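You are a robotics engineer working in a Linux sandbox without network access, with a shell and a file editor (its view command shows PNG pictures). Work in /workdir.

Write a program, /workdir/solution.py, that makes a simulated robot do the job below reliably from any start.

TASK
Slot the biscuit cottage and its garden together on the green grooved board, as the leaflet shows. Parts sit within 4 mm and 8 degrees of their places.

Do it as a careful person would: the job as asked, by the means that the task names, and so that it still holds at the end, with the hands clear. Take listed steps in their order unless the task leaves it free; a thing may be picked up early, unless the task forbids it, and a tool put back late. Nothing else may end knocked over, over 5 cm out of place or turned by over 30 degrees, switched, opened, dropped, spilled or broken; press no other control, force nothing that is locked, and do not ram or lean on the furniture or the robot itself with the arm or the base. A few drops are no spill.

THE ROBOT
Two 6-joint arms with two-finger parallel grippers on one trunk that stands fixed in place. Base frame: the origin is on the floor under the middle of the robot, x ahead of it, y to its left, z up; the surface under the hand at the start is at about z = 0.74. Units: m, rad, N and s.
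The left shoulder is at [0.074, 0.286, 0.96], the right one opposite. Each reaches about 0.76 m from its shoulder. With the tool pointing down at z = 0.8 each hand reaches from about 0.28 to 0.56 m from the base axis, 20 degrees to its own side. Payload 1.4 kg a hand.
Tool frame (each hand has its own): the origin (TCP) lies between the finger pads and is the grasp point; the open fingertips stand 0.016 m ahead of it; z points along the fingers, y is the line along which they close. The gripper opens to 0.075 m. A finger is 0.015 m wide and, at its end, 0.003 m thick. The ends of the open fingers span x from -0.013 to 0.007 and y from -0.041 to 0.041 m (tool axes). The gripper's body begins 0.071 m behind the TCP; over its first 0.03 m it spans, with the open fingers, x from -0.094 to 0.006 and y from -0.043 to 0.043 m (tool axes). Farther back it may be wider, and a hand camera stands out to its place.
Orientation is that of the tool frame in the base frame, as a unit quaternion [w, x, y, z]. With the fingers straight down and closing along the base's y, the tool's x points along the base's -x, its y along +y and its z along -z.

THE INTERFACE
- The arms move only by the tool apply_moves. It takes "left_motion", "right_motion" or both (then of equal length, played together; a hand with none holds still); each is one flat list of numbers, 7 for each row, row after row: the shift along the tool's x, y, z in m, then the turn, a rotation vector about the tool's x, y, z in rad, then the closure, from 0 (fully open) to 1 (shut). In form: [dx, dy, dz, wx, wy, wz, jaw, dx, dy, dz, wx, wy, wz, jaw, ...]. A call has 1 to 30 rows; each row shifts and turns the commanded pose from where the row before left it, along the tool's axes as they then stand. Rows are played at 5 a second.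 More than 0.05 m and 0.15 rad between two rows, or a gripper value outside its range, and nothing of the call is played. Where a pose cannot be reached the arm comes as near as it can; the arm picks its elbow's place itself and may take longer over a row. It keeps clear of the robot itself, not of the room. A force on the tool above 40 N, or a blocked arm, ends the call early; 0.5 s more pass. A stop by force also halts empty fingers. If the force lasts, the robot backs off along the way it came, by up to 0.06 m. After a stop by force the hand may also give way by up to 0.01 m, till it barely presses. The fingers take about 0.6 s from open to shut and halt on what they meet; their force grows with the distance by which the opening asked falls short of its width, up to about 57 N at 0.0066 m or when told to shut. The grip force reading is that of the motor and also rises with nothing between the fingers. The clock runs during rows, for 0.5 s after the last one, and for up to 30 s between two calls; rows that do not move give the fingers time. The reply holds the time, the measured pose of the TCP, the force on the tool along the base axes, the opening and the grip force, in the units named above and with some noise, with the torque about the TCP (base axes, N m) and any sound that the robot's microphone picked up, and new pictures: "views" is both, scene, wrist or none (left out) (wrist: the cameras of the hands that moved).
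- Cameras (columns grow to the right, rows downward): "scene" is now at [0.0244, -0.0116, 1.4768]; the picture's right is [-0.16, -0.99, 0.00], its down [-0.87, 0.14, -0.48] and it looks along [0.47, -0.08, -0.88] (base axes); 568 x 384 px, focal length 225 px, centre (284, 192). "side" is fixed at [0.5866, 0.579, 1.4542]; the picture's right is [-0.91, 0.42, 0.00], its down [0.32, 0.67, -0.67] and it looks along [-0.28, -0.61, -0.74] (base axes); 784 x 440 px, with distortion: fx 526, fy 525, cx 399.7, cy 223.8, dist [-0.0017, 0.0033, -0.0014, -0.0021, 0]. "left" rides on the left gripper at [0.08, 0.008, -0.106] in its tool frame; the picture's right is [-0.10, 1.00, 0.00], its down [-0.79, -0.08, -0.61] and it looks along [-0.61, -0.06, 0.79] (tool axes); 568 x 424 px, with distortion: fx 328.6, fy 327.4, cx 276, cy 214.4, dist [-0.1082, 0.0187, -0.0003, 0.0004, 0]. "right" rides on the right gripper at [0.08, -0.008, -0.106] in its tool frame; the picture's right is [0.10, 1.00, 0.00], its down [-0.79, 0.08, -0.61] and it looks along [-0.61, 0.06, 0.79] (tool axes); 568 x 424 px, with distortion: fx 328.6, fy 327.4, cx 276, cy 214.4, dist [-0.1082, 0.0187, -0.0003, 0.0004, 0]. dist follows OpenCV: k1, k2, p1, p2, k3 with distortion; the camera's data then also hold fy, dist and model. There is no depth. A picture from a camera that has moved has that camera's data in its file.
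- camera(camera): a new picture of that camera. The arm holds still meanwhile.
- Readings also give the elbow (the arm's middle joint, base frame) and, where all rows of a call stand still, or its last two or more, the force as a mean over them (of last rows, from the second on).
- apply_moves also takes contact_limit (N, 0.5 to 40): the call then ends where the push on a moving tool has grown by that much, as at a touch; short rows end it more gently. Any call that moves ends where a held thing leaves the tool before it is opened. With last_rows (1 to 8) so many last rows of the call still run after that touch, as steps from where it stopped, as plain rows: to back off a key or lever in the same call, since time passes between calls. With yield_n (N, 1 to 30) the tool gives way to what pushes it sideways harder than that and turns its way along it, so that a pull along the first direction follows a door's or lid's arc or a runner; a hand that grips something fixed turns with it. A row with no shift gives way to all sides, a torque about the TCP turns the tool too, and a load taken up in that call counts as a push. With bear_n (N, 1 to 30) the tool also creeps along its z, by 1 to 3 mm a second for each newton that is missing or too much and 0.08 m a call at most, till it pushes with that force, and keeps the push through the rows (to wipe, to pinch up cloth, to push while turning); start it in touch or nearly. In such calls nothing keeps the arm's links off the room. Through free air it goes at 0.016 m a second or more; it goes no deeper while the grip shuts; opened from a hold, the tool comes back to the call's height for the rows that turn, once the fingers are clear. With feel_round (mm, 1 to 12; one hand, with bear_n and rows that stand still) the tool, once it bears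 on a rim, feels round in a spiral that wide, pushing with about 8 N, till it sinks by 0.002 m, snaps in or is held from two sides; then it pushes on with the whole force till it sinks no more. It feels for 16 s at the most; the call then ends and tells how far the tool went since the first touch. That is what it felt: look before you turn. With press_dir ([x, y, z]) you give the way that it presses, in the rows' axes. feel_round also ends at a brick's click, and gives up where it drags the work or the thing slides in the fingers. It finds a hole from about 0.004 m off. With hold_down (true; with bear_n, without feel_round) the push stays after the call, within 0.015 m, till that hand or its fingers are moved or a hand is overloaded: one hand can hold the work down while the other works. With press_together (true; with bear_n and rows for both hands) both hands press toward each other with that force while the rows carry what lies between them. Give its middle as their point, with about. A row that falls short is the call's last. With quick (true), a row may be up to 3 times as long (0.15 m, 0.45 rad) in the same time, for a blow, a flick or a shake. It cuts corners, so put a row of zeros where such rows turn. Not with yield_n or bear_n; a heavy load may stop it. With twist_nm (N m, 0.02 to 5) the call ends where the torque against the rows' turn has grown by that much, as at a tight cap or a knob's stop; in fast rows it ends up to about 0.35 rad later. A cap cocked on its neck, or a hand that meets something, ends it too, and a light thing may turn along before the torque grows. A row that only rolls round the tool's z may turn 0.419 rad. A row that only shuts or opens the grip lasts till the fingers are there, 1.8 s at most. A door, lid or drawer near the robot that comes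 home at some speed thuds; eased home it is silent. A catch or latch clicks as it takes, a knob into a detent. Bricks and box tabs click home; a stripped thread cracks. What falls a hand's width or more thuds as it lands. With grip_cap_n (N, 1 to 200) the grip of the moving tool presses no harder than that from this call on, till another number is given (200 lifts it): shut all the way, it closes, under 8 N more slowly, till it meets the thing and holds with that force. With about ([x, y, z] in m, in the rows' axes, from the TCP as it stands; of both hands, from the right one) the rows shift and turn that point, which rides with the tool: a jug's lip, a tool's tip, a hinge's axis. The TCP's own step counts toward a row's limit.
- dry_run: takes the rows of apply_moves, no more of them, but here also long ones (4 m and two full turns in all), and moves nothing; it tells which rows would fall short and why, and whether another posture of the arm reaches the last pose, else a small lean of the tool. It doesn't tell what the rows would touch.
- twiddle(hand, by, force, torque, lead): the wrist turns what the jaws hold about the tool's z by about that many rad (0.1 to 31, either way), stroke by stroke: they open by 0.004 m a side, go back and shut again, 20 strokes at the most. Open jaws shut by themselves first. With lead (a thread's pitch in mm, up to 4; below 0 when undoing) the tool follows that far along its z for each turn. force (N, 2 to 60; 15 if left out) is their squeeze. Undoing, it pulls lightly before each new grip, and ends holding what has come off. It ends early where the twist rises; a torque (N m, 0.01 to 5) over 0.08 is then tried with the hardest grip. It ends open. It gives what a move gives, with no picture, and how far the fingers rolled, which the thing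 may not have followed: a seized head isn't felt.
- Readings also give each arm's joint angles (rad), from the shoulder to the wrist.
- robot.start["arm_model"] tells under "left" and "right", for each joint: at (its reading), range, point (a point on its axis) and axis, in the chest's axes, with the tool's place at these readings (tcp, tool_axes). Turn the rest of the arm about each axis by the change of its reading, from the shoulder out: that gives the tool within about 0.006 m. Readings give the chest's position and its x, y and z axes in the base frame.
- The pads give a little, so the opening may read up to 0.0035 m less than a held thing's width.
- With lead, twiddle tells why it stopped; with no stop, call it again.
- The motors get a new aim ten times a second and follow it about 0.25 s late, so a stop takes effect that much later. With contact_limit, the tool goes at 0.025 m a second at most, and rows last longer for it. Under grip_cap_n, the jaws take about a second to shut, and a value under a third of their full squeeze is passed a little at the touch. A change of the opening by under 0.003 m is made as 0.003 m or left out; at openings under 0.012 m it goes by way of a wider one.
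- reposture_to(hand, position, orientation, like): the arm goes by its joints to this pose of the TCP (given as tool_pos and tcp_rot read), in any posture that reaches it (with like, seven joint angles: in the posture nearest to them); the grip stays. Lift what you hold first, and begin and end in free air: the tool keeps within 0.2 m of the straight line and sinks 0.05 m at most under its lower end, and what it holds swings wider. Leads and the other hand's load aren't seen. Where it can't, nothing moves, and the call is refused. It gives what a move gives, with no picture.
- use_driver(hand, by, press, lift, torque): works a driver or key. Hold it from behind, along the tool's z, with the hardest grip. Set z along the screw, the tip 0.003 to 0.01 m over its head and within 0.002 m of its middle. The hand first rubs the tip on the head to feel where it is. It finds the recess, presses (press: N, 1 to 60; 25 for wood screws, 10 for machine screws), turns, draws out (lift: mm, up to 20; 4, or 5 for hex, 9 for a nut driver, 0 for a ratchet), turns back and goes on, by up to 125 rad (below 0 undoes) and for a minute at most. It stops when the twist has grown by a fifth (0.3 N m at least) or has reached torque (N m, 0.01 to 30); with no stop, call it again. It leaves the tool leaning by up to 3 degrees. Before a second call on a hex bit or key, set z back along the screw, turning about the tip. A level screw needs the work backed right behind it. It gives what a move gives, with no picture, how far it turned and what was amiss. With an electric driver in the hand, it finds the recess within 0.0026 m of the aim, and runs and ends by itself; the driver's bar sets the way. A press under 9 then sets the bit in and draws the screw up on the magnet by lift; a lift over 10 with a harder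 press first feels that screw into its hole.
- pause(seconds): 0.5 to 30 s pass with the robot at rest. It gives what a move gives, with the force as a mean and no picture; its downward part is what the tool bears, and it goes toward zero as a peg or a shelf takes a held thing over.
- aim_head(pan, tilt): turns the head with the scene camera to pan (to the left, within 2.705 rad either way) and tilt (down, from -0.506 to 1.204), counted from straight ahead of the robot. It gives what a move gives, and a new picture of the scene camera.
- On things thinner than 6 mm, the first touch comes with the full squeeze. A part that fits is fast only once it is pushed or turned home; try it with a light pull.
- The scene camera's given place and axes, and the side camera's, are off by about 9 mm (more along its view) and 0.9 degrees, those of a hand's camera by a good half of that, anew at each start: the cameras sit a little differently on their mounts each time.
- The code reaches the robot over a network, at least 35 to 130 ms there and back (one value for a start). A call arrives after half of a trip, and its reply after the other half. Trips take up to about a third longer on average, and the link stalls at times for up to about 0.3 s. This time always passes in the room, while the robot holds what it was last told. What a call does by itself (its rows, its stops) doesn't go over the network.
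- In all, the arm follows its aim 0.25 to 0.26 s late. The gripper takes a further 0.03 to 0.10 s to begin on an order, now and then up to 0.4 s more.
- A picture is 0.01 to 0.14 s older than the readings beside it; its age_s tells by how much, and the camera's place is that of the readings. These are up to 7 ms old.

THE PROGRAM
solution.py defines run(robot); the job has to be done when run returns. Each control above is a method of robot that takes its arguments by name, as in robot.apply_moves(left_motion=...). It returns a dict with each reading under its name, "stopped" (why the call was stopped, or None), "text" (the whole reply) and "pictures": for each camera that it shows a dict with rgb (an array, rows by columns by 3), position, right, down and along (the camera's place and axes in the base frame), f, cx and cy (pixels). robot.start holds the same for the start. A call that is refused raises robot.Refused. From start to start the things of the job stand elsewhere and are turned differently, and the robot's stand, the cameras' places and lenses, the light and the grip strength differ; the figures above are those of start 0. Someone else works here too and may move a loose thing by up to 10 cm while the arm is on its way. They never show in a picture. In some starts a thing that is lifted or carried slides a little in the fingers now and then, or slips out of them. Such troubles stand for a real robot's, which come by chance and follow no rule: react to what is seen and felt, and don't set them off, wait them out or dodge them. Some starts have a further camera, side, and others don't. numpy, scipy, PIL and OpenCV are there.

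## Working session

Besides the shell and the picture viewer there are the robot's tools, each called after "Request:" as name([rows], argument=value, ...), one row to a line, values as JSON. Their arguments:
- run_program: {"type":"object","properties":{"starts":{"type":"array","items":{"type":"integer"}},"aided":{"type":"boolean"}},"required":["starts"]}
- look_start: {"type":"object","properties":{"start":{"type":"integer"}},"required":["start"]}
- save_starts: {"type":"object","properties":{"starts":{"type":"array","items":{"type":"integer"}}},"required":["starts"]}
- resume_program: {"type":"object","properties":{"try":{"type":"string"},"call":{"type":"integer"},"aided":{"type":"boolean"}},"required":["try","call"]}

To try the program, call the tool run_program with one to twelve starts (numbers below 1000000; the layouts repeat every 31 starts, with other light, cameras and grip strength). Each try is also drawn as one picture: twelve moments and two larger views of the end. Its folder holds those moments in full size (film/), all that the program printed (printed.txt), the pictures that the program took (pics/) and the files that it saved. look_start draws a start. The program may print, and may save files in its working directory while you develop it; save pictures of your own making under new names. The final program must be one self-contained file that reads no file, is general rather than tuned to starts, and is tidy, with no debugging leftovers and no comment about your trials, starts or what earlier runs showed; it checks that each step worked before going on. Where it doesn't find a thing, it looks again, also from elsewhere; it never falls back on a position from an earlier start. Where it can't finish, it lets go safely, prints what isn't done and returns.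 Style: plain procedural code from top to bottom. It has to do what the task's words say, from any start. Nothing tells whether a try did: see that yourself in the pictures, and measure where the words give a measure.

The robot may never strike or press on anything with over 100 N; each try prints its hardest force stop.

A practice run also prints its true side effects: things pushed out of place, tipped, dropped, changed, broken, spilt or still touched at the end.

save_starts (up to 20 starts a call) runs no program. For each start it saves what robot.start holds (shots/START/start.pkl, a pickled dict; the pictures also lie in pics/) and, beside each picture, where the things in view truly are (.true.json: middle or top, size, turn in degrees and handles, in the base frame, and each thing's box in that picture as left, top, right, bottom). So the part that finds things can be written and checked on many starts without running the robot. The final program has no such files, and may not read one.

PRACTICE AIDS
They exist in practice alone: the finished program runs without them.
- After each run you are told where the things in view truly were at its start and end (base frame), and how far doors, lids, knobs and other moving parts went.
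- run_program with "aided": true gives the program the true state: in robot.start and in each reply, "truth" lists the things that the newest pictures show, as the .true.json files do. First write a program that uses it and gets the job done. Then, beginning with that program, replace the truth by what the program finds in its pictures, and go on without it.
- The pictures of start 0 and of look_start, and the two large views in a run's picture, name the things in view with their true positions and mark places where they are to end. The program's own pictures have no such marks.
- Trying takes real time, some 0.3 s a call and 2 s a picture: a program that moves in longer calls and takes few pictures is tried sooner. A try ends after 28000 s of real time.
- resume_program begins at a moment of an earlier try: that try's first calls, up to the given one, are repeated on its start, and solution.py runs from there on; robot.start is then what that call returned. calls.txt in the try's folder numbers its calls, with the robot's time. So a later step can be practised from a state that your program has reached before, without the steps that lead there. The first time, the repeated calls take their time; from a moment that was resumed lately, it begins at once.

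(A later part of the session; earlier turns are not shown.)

```bash
cd /workdir && cat src/g_plan.py src/h_move.py
```

```text
# ---------------------------------------------------------------- keeping clear

ARM_PADS = np.concatenate([np.full(len(solid["skin"]), solid["pad"])
                           for body in arm_bodies(np.eye(4), np.zeros(6), 0) for solid in body["solids"]])
UP = np.array([0.0, 0.0, 1.0])
FAR = 0.04


def other(hand):
    return HANDS[1 - HANDS.index(hand)]


def mark_room(world):
    """Boxes to keep out of: the table, the robot's own plate, and what may stand right of, left of and behind the kit."""
    points = np.r_[world["corners"], skin_of(bodies_of(world, ["board", *RACK_GROOVES]))]
    points = points[points[:, 2] > TABLE_Z / 2]
    world["corners"] = np.array([points.min(0), points.max(0)])
    right, left = world["corners"][:, 1].min() - 0.1, world["corners"][:, 1].max()
    back = world["corners"][:, 0].max() + 0.015
    world["room"] = np.array(
        [[(-1, -1, 0), (2, 1, TABLE_Z - 0.008)], [(-1, -0.45, 0.797), (0.168, 0.45, 0.854)],
         [(-1, -2, 0), (2, right, 2)], [(0.15, left + 0.04, 0), (2, 1, TABLE_Z + 0.02)],
         [(pose_of(world, "house rack")[0, 3] - 0.09, left + 0.065, 0), (2, 1, 0.9)]]
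        + [[(back + 0.4 * height, right + 0.2, 0), (2, 1, TABLE_Z + height + 0.06)] for height in np.arange(0, 0.25, 0.03)])


def surroundings(world, without, arms=()):
    """What a hand has to keep clear of: the room, all things but those named, and these bodies of the other arm."""
    return {"things": cKDTree(skin_of(bodies_of(world, all_but(world, without))), balanced_tree=False),
            "room": world["room"], "arm": cKDTree(skin_of(arms) if arms else [(9, 9, 9)])}


def gap(around, points, pads):
    """The least distance of these padded points from the surroundings, up to FAR."""
    low, high, least = points.min(0) - FAR, points.max(0) + FAR, FAR
    for tree, margin in ((around["things"], 0.0), (around["arm"], 0.02)):
        limit = least + margin + pads
        near = ((points > tree.mins - limit[:, None]) & (points < tree.maxes + limit[:, None])).all(1)
        if near.any():
            away = tree.query(points[near], eps=0.1, distance_upper_bound=limit[near].max())[0]
            least = min(least, (away - pads[near]).min() - margin)
    for box in around["room"][((around["room"][:, 0] < high) & (around["room"][:, 1] > low)).all(1)]:
        outside = points - np.clip(points, *box)
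        least = min(least, np.sqrt(np.einsum("ij,ij->i", outside, outside).min()))
    return least


def arm_gap(around, shoulder, joints, opening):
    return gap(around, skin_of(arm_bodies(shoulder, joints, opening)), ARM_PADS)


def strain(world, hand, tool):
    """The cost of a tool pose near the arm's limits; infinite beyond them."""
    joints = joints_for(shoulder_of(world, hand), tool) - joint_bias(world, hand)
    spare = leeway(joints)
    return 6 * max(0.0, 0.16 - spare) + 2 * max(0.0, 1.0 - joints[2]) if spare > 0.04 else np.inf


# ---------------------------------------------------------------- choosing a grip

# x and z (mm) of spots where the fingers may pinch a biscuit's faces, and what each costs.
FACE_GRIPS = {
    "wall": [(0, 50, 0), (18, 50, 0.1), (47, 48, 0.6)],
    "gable": [(0, 86, 0), (22, 76, 0.2), (45, 55, 0.7)],
    "cleft tree": [(11, 58, 0), (19, 42, 0.2)],
    "pointed tree": [(17, 47, 0.2), (22, 32, 0.4), (0, 88, 0.8)],
    "toadstool": [(0, 39, 0)], "frog": [(0, 42, 0)], "gate": [(0, 37, 0)],
    "fence": [(0, 30, 0), (17, 30, 0.2)],
}
# Height and width (mm) where they may close on two edges instead, and what that costs.
EDGE_GRIPS = {
    "wall": [(55, 60.8, 1.5)], "gable": [(110, 7.6, 0.6)], "cleft tree": [(58, 43, 0.7), (36, 58, 0.8)],
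    "pointed tree": [(58, 43, 0.4), (36, 58, 0.6)], "toadstool": [(25, 44, 1.0)], "frog": [(38, 42, 0.7)],
    "gate": [(27, 44, 0.4), (33, 44, 0.7)], "fence": [(25, 68, 0.9), (31, 68, 1.2)],
}
# How far above its place (mm) a part first meets what takes it.
ENTRY = {"gable": 60, "pointed tree": 72, "roof": 13, "gumdrop": 10}
HOVER = 9 * MM
DETOUR = 1.5


def grips_for(kind):
    """The ways to hold a part: the tool's pose in the part's frame, the width held, the cost."""
    grips = []
    for lean in np.arange(-70, 71, 7) * DEG:
        tool = turn(y=lean) @ DOWN
        across = turn(z=90 * DEG) @ tool
        cost = 0.8 * lean ** 2
        for x, z, extra in FACE_GRIPS.get(kind, []):
            grips += [(spot(side * x, 0, z, 0) @ tool, 8, cost + extra, True) for side in (-1, 1)[not x:]]
        for z, width, extra in EDGE_GRIPS.get(kind, []):
            grips.append((spot(0, 0, z, 0) @ across @ shift(z=-6 * MM), width, cost + extra, False))
        tip = shift(z=-FINGERTIP)
        dip = 6.5 * abs(np.sin(lean))
        if kind == "roof" and abs(lean) < 50 * DEG:
            grips += [(spot(x, 0, 0.5 + dip, 0) @ tool @ tip, 58, 2 * cost + abs(x) / 40, False) for x in (-14, 0, 14)]
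        if kind == "gumdrop":
            grips.append((spot(0, 0, 2.5 + dip / 2, 0) @ tool @ tip @ shift(z=-4 * MM * abs(lean)), 24, cost, False))
    part, palm = cKDTree(SKINS[kind]), skin_of([{"pose": np.eye(4), "solids": PALM + HAND_CAMERA}])
    return [{"tool": tool, "width": width * MM, "cost": cost, "face": face} for tool, width, cost, face in grips
            if part.query(carry(tool, palm))[0].min() > 10 * MM]


GRIPS = {kind: grips_for(kind) for kind in ORDER}


def likenesses(kind):
    """The turns that leave a part looking the same."""
    count = 18 if kind == "gumdrop" else 2
    return [turn(z=2 * np.pi * i / count) for i in range(count)]


def opening_for(grip, spare):
    """The fingers' opening with this much to spare on either side, as far as there is room for it."""
    return min(grip["width"] + 2 * (min(spare, 3 * MM) if 0.06 < grip["width"] < 0.062 else spare), FULL_OPENING)


def way_out(pose):
    """The direction in which a part leaves the seat that it has in this pose."""
    return pose[:3, 2] if pose[2, 2] > 0.7 else UP


def seat_at(parent, local, entry, cost=0.0, tilt=np.eye(4), name=None):
    """A seat that a part meets entry above it; it is let go there, displaced by tilt."""
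    return {"parent": parent, "local": local, "entry": entry, "cost": cost, "tilt": tilt, "name": name}


def seats_for(kind, place):
    """Where the hand needs it, a roof is hooked over its tabs too flat, or a foot set in its groove askew."""
    if kind == "roof":
        hinge = shift(y=29 * MM)
        tilts = [(6 * angle, hinge @ turn(x=-angle) @ inv(hinge)) for angle in np.array([0, 9, 17, 24]) * DEG]
    else:
        angles = (0,) if kind in ENTRY else (0, -4, 4, -7, 7)
        tilts = [(abs(angle) / 4, shift(z=abs(angle) * MM / 4) @ turn(x=angle * DEG)) for angle in angles]
    return [seat_at("board", place, ENTRY.get(kind, RAIL) * MM, cost, tilt) for cost, tilt in tilts]


def stations(world, hand, grip, kind, seats):
    """Each way in which the hand reaches one of these seats with this grip, cheapest first."""
    found = []
    for seat in seats:
        pose = pose_of(world, seat["parent"]) @ seat["local"]
        for likeness in likenesses(kind):
            low = pose @ seat["tilt"] @ likeness @ grip["tool"]
            high = shift(*way_out(pose) * (seat["entry"] + HOVER)) @ low
            cost = strain(world, hand, low)
            cost = max(cost, strain(world, hand, high)) if np.isfinite(cost) else cost
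            if np.isfinite(cost):
                found.append(dict(seat, likeness=likeness, tools=(low, high), cost=cost + seat["cost"]))
    return sorted(found, key=lambda station: station["cost"])


def best_station(around, shoulder, found, opening, budget):
    """The cheapest of these stations once the room round the hand is counted in."""
    best = None
    for station in found:
        if station["cost"] >= budget:
            break
        room = min(arm_gap(around[station["name"]], shoulder, joints_for(shoulder, tool), opening)
                   for tool in station["tools"])
        cost = station["cost"] + (max(0.0, 8 * MM - room) / (5 * MM)) ** 2
        if room > 1.5 * MM and cost < budget:
            best, budget = dict(station, cost=cost), cost
    return best


def plan_move(world, kind, sources, targets):
    """The best hand and grip for taking a part from one of the sources to one of the targets; None if there is none."""
    options = []
    for hand in HANDS:
        for grip in GRIPS[kind]:
            picks = stations(world, hand, grip, kind, sources)
            places = picks and stations(world, hand, grip, kind, targets)
            if places:
                grip = dict(grip, cost=grip["cost"] + sum(
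                    failed["hand"] == hand and np.trace(inv(failed["grip"]["tool"]) @ grip["tool"]) > 3.9
                    for failed in world["failed"]))
                options.append((grip["cost"] + picks[0]["cost"] + places[0]["cost"], hand, grip, picks, places))
    around = {seat["name"]: surroundings(world, [seat["name"]]) for seat in sources}
    best = {"cost": np.inf}
    for least, hand, grip, picks, places in sorted(options, key=lambda option: option[0]):
        if least >= best["cost"]:
            break
        budget, shoulder = best["cost"] - grip["cost"], shoulder_of(world, hand)
        pick = best_station(around, shoulder, picks, opening_for(grip, 8 * MM), budget - places[0]["cost"])
        place = pick and best_station({None: around[pick["name"]]}, shoulder, places, opening_for(grip, 4 * MM),
                                      budget - pick["cost"])
        if place:
            best = {"cost": grip["cost"] + pick["cost"] + place["cost"], "hand": hand, "grip": grip,
                    "pick": pick, "place": place, "targets": targets}
    return best if "hand" in best else None


def resting_seats(world, kind, names):
    """Where a part may wait for a second grip: in a free groove or, a flat one, on a free spot of the table."""
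    if kind in GROOVE_LENGTH:
        seats = [seat_at(parent, spot(x, y, top, heading), RAIL * MM)
                 for parent, top, grooves in [("board", LAWN_TOP, BOARD_GROOVES),
                                              *((rack, RACK_TOP, RACK_GROOVES[rack]) for rack in RACK_GROOVES)]
                 for owner, x, y, heading in grooves if GROOVE_LENGTH[owner] > GROOVE_LENGTH[kind] - 4]
    else:
        seats = [seat_at(None, shift(x, y, TABLE_Z) @ turn(z=heading * DEG), 0.0)
                 for x in (0.26, 0.32, 0.38) for y in np.arange(-0.24, 0.25, 0.04)
                 for heading in ((0, 45, 90, 135) if kind == "roof" else (0,))]
    around = surroundings(world, [])
    skin = SKINS[kind][SKINS[kind][:, 2] > (RAIL + 8) * MM] if kind in GROOVE_LENGTH else SKINS[kind]
    return [seat for seat in seats
            if around["things"].query(carry(pose_of(world, seat["parent"]) @ seat["local"], skin))[0].min() > 7 * MM]


def plan_route(world, kind, names, place):
    """The next move toward filling this place with one of these parts: straight there, or to a resting seat."""
    sources = [seat_at(world["things"][name]["parent"], world["things"][name]["local"], RAIL * MM, name=name)
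               for name in names]
    best = plan_move(world, kind, sources, seats_for(kind, place))
    if best is None or best["cost"] > 2 * DETOUR:
        rests = []
        for seat in resting_seats(world, kind, names):
            onward = plan_move(world, kind, [seat], seats_for(kind, place))
            if onward:
                rests.append(dict(seat, cost=onward["cost"] + DETOUR))
        first = plan_move(world, kind, sources, rests)
        if first and (best is None or first["cost"] < best["cost"]):
            best = first
    return best
# ---------------------------------------------------------------- moving

PARK = {hand: joints_for(SHOULDER[hand], shift(0.25, y, 0.99) @ turn(y=-0.2) @ DOWN)
        for hand, y in zip(HANDS, (0.35, -0.32))}
LEVERS = np.array([0.5, 0.5, 0.45, 0.3, 0.22, 0.13])
MOST_LEAD = 14 * MM


def as_read(world, hand, joints):
    """The pose that the tool reads when the joints truly stand at these angles."""
    return links_at(SHOULDER[hand], joints - joint_bias(world, hand))[-1]


def lead_of(world, hand):
    """How far the commanded pose lies from where the tool has come to rest, in the tool's axes."""
    return to_six(inv(read_pose(world["reading"], hand)) @ world["aim"][hand])


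def between(start, end, step):
    six = to_six(inv(start) @ end)
    count = int(np.ceil(max(np.linalg.norm(six[:3]) / step, np.linalg.norm(six[3:]) / min(0.145, 5 * step), 1)))
    return [start @ from_six(six * (i + 1) / count) for i in range(count)]


def play(world, hand, aims, step=0.03, **options):
    """Leads the commanded pose through these aims and lets the arm come to rest; False where it was cut short."""
    poses = [world["aim"][hand]]
    for aim in aims:
        poses += between(poses[-1], aim, step)
    rows = [[*to_six(inv(a) @ b), world["jaw"][hand]] for a, b in zip(poses, poses[1:] + poses[-1:])]
    for first in range(0, len(rows), 30):
        reply = world["robot"].apply_moves(**{hand + "_motion": np.ravel(rows[first:first + 30]).tolist()}, **options)
        take_reading(world, reply)
        if reply["stopped"] or "out of reach" in reply["text"]:
            world["aim"][hand] = read_pose(reply, hand)
            return False
    world["aim"][hand] = poses[-1]
    return True


def set_opening(world, hand, opening):
    world["jaw"][hand] = float(np.clip(1 - opening / FULL_OPENING, 0, 1))


def shortened(vector, most):
    return vector * min(1, most / (np.linalg.norm(vector) + 1e-9))


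def glide(world, hand, goal, step=6 * MM):
    """Goes straight to this tool pose, keeping the lead that the joints' friction needs but no more."""
    lead, axes = lead_of(world, hand), read_pose(world["reading"], hand)[:3, :3]
    ahead = axes @ lead[:3]
    ahead = np.r_[shortened(ahead[:2], 4.5 * MM), shortened(ahead[2:], 7 * MM)]
    lead = np.r_[ahead @ axes, shortened(lead[3:], 1.5 * DEG)]
    joints = np.clip(joints_for(shoulder_of(world, hand), goal) - joint_bias(world, hand), JOINT_LOW, JOINT_HIGH)
    return play(world, hand, [links_at(SHOULDER[hand], joints)[-1] @ from_six(lead)], step)


def reach(world, hand, goal, tolerance, tries=4):
    """Glides to this tool pose until the readings agree; False if it is held up.

    The tolerance is one length, or three in the tool's axes."""
    for _ in range(tries):
        miss = to_six(inv(goal) @ pose_of(world, hand))
        if (np.abs(miss[:3]) < tolerance).all() and np.abs(miss[3:]).max() < 1.5 * DEG:
            break
        if not glide(world, hand, goal) or np.linalg.norm(lead_of(world, hand)[:3]) > MOST_LEAD:
            return False
    return True


def relax(world, hand):
    """Takes the push off the tool."""
    play(world, hand, [read_pose(world["reading"], hand)])


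def sway(world, hand, first, second):
    """Leads the tool twice round the ellipse with these half axes, while its push stays."""
    points = [np.sin(angle) * first + np.cos(angle) * second for angle in np.arange(25) * np.pi / 6]
    return play(world, hand, [shift(*point) @ world["aim"][hand] for point in points] + [world["aim"][hand]])


def lifted(shoulder, joints, height):
    """The joints with the tool raised by this much, and drawn in as far as the reach demands."""
    tool = links_at(shoulder, joints)[-1]
    inward = unit((shoulder - tool)[:3, 3] * (1, 1, 0))
    for back in np.arange(0, 0.17, 0.02) if height else ():
        joints = joints_for(shoulder, shift(*(UP * height + inward * back)) @ tool)
        joints = np.clip(joints, JOINT_LOW + 0.12, JOINT_HIGH - 0.12)
        if joints[2] > 0.65:
            break
    return joints


def joint_line(start, end, step):
    count = int(np.ceil(np.linalg.norm((end - start) * LEVERS) / step + 1e-6))
    return [start + (end - start) * (i + 1) / count for i in range(count)]


def room_along(world, around, hand, start, end, opening, floor):
    """The least room round the arm and what it holds on this line of joints; it stops looking below floor."""
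    held = carry(inv(pose_of(world, hand)), np.r_[np.zeros((0, 3)), *(
        skin_of(bodies_of(world, [name]))[::4] for name in children(world, hand))])
    room, line = FAR, joint_line(start, end, 0.022)
    for joints in line[::4] + line[2::4] + line[1::2]:
        arm = arm_bodies(shoulder_of(world, hand), joints, opening)
        room = min(room, gap(around, np.r_[skin_of(arm)[::2], carry(arm[2]["pose"], held)],
                             np.r_[ARM_PADS[::2], np.zeros(len(held))]))
        if room <= floor:
            break
    return room


def find_path(world, hand, goal, opening, arms):
    """Up, across and down again, no higher than it takes: the corners in joints, and the room they leave."""
    around = surroundings(world, children(world, hand), arms)
    ends = []
    for joints in (true_joints(world, hand), goal):
        floor = min(room_along(world, around, hand, joints, joints, opening, -1), 8 * MM) - 3 * MM
        vias = {height: lifted(shoulder_of(world, hand), joints, height) for height in (0, 0.025, 0.05, 0.085, 0.12, 0.17)}
        ends.append([])
        for height, via in vias.items():
            if room_along(world, around, hand, ends[-1][-1][1] if ends[-1] else via, via, opening, floor) <= floor:
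                break
            ends[-1].append((height, via))
    paths = [(a + b, [first, last]) for a, first in ends[0] for b, last in ends[1]]
    paths += [(1 + a + b, [first, PARK[hand], last]) for a, first in ends[0][-2:] for b, last in ends[1][-2:]]
    best, most = None, 0.0
    for _, vias in sorted(paths, key=lambda path: path[0]):
        room = min(room_along(world, around, hand, a, b, opening, most + 2 * MM) for a, b in zip(vias, vias[1:]))
        if room > most + 2 * MM:
            best, most = vias + [goal], room
        if most > 28 * MM:
            break
    return best, most


def travel(world, hand, goal, opening=None):
    """Takes the arm through free air to these joint angles; an empty other hand makes way if need be."""
    width = max(opening or 0, world["reading"][hand + "_grip_width"])
    path, room = find_path(world, hand, goal, width, arm_now(world, other(hand)))
    apart = cKDTree(skin_of(arm_now(world, other(hand)))).query(skin_of(arm_bodies(shoulder_of(world, hand), goal, width)))
    crowded = (room < 20 * MM or apart[0].min() < 60 * MM) and goal is not PARK[hand]
    if crowded and not children(world, other(hand)) and not parked(world, other(hand)):
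        park(world, other(hand))
        path, room = find_path(world, hand, goal, width, arm_now(world, other(hand)))
    if room < 5 * MM:
        return False
    if opening is not None:
        set_opening(world, hand, opening)
    if np.linalg.norm(lead_of(world, hand)[:3]) > MOST_LEAD:
        world["aim"][hand] = read_pose(world["reading"], hand)
    line = [true_joints(world, hand)]
    for corner, step in zip(path, (0.025, *[0.05] * (len(path) - 2), 0.02)):
        if np.abs(corner - line[-1]).max() > 1e-3:
            line += joint_line(line[-1], corner, step) + [corner]
    return play(world, hand, [as_read(world, hand, joints) for joints in line[1:]], 0.048)


def parked(world, hand):
    return np.abs(true_joints(world, hand) - PARK[hand]).max() < 0.15


def park(world, hand):
    return parked(world, hand) or travel(world, hand, PARK[hand])
```

```bash
cd /workdir && cat src/i_look.py
```

```text
# ---------------------------------------------------------------- looking for things

NUDGED = (on_table(3, 2), on_table(10, 7))
UNSETTLED = (spread(3, 3, 5, 5, 5, 4),)
CELL = 3 * MM
NOWHERE = shift(0.4, 0, 0)
HEAD_SQUARES = [(0.42, y) for y in (-0.32, 0, 0.32)], 0.24


def look(world, camera):
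    """A new view from this camera."""
    view = make_view(world["robot"].camera(camera=camera)["pictures"][camera])
    view["camera"] = camera + " camera"
    if view["camera"] not in world["things"]:
        put(world, view["camera"], None, None, view["pose"], HEAD_ERROR)
    view["pose"] = pose_of(world, view["camera"])
    return view


def painted(view, bodies, points):
    """The colour, as its difference from the mat's, that the bodies show toward each of these points."""
    eye = view["pose"][:3, 3]
    paint = cast(bodies, eye, unit(points.reshape(-1, 3) - eye))[1].reshape(points.shape[:2])
    return tones(RGB)[paint, 1:] - tones(RGB[PAINT["mat"]])[1:], paint


def level_grid(middle, half, z):
    line = np.arange(-round(half / CELL), round(half / CELL) + 1) * CELL
    return np.stack(np.meshgrid(middle[0] + line, middle[1] + line, [z], indexing="ij"), -1)[:, :, 0]


def unexplained(world, view, names, grid):
    """The picture's colours on this grid, blank wherever things other than those named account for them."""
    expected, paint = painted(view, occluders(world, view["camera"], names), grid)
    pixels = project(view, grid.reshape(-1, 3)).reshape(*grid.shape[:2], 2)
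    seen = sample(view["tones"], pixels)[..., 1:]
    shown = in_picture(view, pixels, 1) & (paint != PAINT["finger"])
    whites = view["tones"][(view["tones"][..., 0] > np.median(view["tones"][..., 0]))
                           & (np.abs(view["tones"][..., 1:]).max(-1) < 0.2)]
    seen = seen - (np.median(whites[:, 1:], axis=0) if len(whites) else 0)
    for number in np.unique(paint):
        colour = (tones(RGB[number]) - tones(RGB[PAINT["mat"]]))[1:]
        share = np.clip(seen @ colour / (colour @ colour + 1e-6), 0, 1.3)
        alike = np.linalg.norm(seen - share[..., None] * colour, axis=-1) < 0.06 + 0.18 * np.linalg.norm(colour)
        shown &= ~(alike & (cv2.dilate((paint == number).astype(np.uint8), np.ones((5, 5))) > 0))
    return (seen * shown[..., None]).astype(np.float32)


def sightings(world, view, name, rest, middle, half):
    """The likeliest poses of a thing that lies as rest does, near middle; best first, each with its score."""
    names = [name, *children(world, name)]
    bodies = [dict(body, pose=inv(pose_of(world, name)) @ body["pose"]) for body in bodies_of(world, names)]
    skin = carry(rest, skin_of(bodies[name in RACK_GROOVES:]))
    radius, level = np.linalg.norm(skin[:, :2], axis=1).max() + 0.01, TABLE_Z + skin[:, 2].mean()
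    patch = level_grid(middle, radius, level)
    seen = unexplained(world, view, names, level_grid(middle, half + radius, level))
    kind = world["things"][name]["kind"]
    found = []
    for heading in np.arange(0, {"gumdrop": 1, "roof": 180}.get(kind, 360), 6 if radius > 0.09 else 10) * DEG:
        pose = shift(*middle[:2], TABLE_Z) @ turn(z=heading) @ rest
        colours, _ = painted(view, [dict(body, pose=pose @ body["pose"]) for body in bodies], patch)
        colours = cv2.GaussianBlur(colours, (0, 0), 0.8)
        mask = cv2.dilate((np.abs(colours).max(-1) > 0.1).astype(np.float32), np.ones((7, 7)))
        score = 2 * cv2.matchTemplate(seen, colours, cv2.TM_CCORR) / (
            cv2.matchTemplate((seen ** 2).sum(-1), mask, cv2.TM_CCORR) + (colours ** 2).sum() + 1e-6)
        for cell in np.argwhere((score == cv2.dilate(score, np.ones((9, 9)))) & (score > 0.3)):
            found.append((score[tuple(cell)], shift(*(cell - (np.array(score.shape) - 1) / 2) * CELL) @ pose))
    return sorted(found, key=lambda sighting: -sighting[0])


def distinct(found, count):
    """The first few of these sightings that differ in place or heading."""
    kept = []
    for score, pose in sorted(found, key=lambda sighting: -sighting[0]):
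        if all(np.linalg.norm(pose[:3, 3] - k[:3, 3]) > 0.02 or pose[:3, 0] @ k[:3, 0] < 0.8 for _, k in kept):
            kept.append((score, pose))
    return kept[:count]


def viewpoints(world, hand, point, distances, elevations, count=600):
    """Random reachable joint angles at which the hand's camera has this point in the clear part of its picture."""
    random, mount = world["random"], world["things"][hand + " camera"]["local"]
    bearing = np.arctan2(*(point - SHOULDER[hand][:3, 3])[1::-1])
    for _ in range(count):
        sight = turn(z=bearing + random.uniform(-1.9, 1.9)) @ turn(y=np.pi / 2 + random.uniform(*elevations) * DEG)
        camera = (shift(*point) @ sight @ shift(z=-random.uniform(*distances)) @ turn(z=random.uniform(-np.pi, np.pi))
                  @ turn(x=-random.uniform(6, 20) * DEG))
        if strain(world, hand, camera @ inv(mount)) < 0.3:
            yield joints_for(shoulder_of(world, hand), camera @ inv(mount)), camera


def watch(world, hand, names, distances=(0.2, 0.36), elevations=(20, 60), unlike=None):
    """Moves this hand to where its camera sees the most of these things, and otherwise than from the point unlike."""
    if children(world, hand):
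        return False
    movers = bodies_of(world, names)
    around = surroundings(world, [], arm_now(world, other(hand)))
    others = bodies_of(world, all_but(world, names)) + arm_now(world, other(hand))
    shoulder, middle, choices = shoulder_of(world, hand), skin_of(movers).mean(0), []
    for joints, camera in viewpoints(world, hand, middle, distances, elevations, 3000):
        if arm_gap(around, shoulder, joints, FULL_OPENING) > 20 * MM:
            edges = visible_edges(dict(world["lens"][hand], pose=camera), movers,
                                  others + arm_bodies(shoulder, joints, FULL_OPENING)[:3])
            sight = unit(middle - camera[:3, 3])
            score = edges["weight"].sum() / np.sqrt(np.linalg.norm(middle - camera[:3, 3])) if edges else 0
            if world["things"][names[0]]["kind"] in (*HALF_OUTLINES, "roof"):
                score *= 0.3 + abs(sight @ (movers[0]["pose"] @ movers[0]["solids"][0]["frame"])[:3, 2])
            if unlike is not None:
                score *= 0.2 + np.linalg.norm(np.cross(sight, unit(middle - unlike)))
            choices.append((score, joints))
        if len(choices) == 20:
            break
    choices.sort(key=lambda choice: -choice[0])
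    return any(score > 0 and travel(world, hand, joints, FULL_OPENING) for score, joints in choices[:10])


def fits(share):
    return share is not None and share >= GOOD_SHARE


def missing(world, name):
    return pose_of(world, name)[2, 3] < TABLE_Z / 2


def nearest_first(point):
    return HANDS if point[1] > -0.02 else HANDS[::-1]


def confirm(world, view, name):
    """Tracks what a thing stands on and then the thing itself; the share of its edges that match."""
    parent = world["things"][name]["parent"]
    if parent:
        track(world, view, parent, NUDGED)
    return track(world, view, name, UNSETTLED if parent else NUDGED)


def inspect(world, name):
    """Takes a close look at a thing, if need be with each hand; True if it is there."""
    return any(watch(world, hand, showing(world, name), (0.2, 0.28), (35, 80))
               and fits(confirm(world, look(world, hand), name))
               for hand in nearest_first(pose_of(world, name)[:3, 3]))


def lay_down(world, name, pose):
    """Notes a thing as lying free on the table at about this pose."""
    world["things"][name].update(parent=None, local=pose)
    reset_unknowns(world, name, own_axes(world, name, on_table(5, 4)))


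def resting_pose(kind):
    return shift(z=4 * MM) @ UPRIGHT @ shift(z=-SKINS[kind][:, 2].mean()) if kind in HALF_OUTLINES else np.eye(4)


def table_sightings(world, view, name, middles, half):
    rest = resting_pose(world["things"][name]["kind"])
    return distinct([sighting for middle in middles for sighting in sightings(world, view, name, rest, middle, half)], 2)


def outlooks(world, near):
    """Views of the table, each with the middles and half width of the squares that it shows.

    The head's comes first, then the hands', beginning near this point."""
    for hand in HANDS:
        park(world, hand)
    yield look(world, "scene"), *HEAD_SQUARES
    spots = sorted((np.array((x, y, TABLE_Z)) for x in (0.3, 0.5) for y in (-0.33, -0.11, 0.11, 0.33)),
                   key=lambda point: np.linalg.norm(point - near))
    for point in [np.r_[near[:2], TABLE_Z]] * 2 + spots:
        for hand in nearest_first(point):
            around = surroundings(world, [], arm_now(world, other(hand)))
            clear = (joints for joints, _ in viewpoints(world, hand, point, (0.3, 0.38), (55, 90))
                     if arm_gap(around, shoulder_of(world, hand), joints, FULL_OPENING) == FAR)
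            joints = None if children(world, hand) else next(clear, None)
            if joints is not None and travel(world, hand, joints, FULL_OPENING):
                yield look(world, hand), [point], 0.14
                break


def seek(world, name):
    """Searches the table for a thing that is not where it was; True once a close look has confirmed it."""
    near = pose_of(world, name)[:3, 3]
    lay_down(world, name, NOWHERE)
    for view, middles, half in outlooks(world, near):
        for _, pose in table_sightings(world, view, name, middles, half):
            lay_down(world, name, pose)
            track(world, view, name)
            if inspect(world, name):
                mark_room(world)
                return True
            lay_down(world, name, NOWHERE)
    return False


def calibrate(world, hand):
    """Learns the arm's errors from views of the board in widely differing postures; True if enough of them fit."""
    around = surroundings(world, [], arm_now(world, other(hand)))
    choices = [joints for joints, _ in viewpoints(world, hand, pose_of(world, "board")[:3, 3], (0.22, 0.3), (45, 90))
               if arm_gap(around, shoulder_of(world, hand), joints, FULL_OPENING) > 0.035]
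    postures, learned = [], 0
    while choices and len(postures) < 5:
        postures.append(max(choices, key=lambda joints: min(np.linalg.norm(joints - p) for p in postures or [PARK[hand]])))
    for joints in sorted(postures, key=lambda joints: joints[5]):
        if travel(world, hand, joints, FULL_OPENING):
            if not (fits(track(world, look(world, hand), "board")) or seek(world, "board")):
                return False
            learned += 1
    return learned >= 3


def survey(world):
    """Finds the kit from the head, and with the board learns how the arms and their cameras truly stand."""
    put(world, "board", "board", None, NOWHERE, on_table(5, 4))
    for rack in RACK_GROOVES:
        put_rack(world, rack, NOWHERE, on_table(5, 4))
    for kind in ("roof", "gumdrop"):
        for number in (1, 2):
            put(world, f"{kind} {number}", kind, None, NOWHERE, on_table(5, 4))
    mark_room(world)
    for hand in HANDS:
        park(world, hand)
    world["robot"].aim_head(pan=0.0, tilt=1.05)
    view = look(world, "scene")
    for name in children(world, None):
        for _, pose in table_sightings(world, view, name, *HEAD_SQUARES)[:1]:
            lay_down(world, name, pose)
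            track(world, view, name)
    mark_room(world)
    if missing(world, "board") and not seek(world, "board"):
        return False
    if not all(calibrate(world, hand) and park(world, hand) for hand in HANDS):
        return False
    found = all(inspect(world, name) or seek(world, name) for name in children(world, None)[1:])
    mark_room(world)
    return found
```

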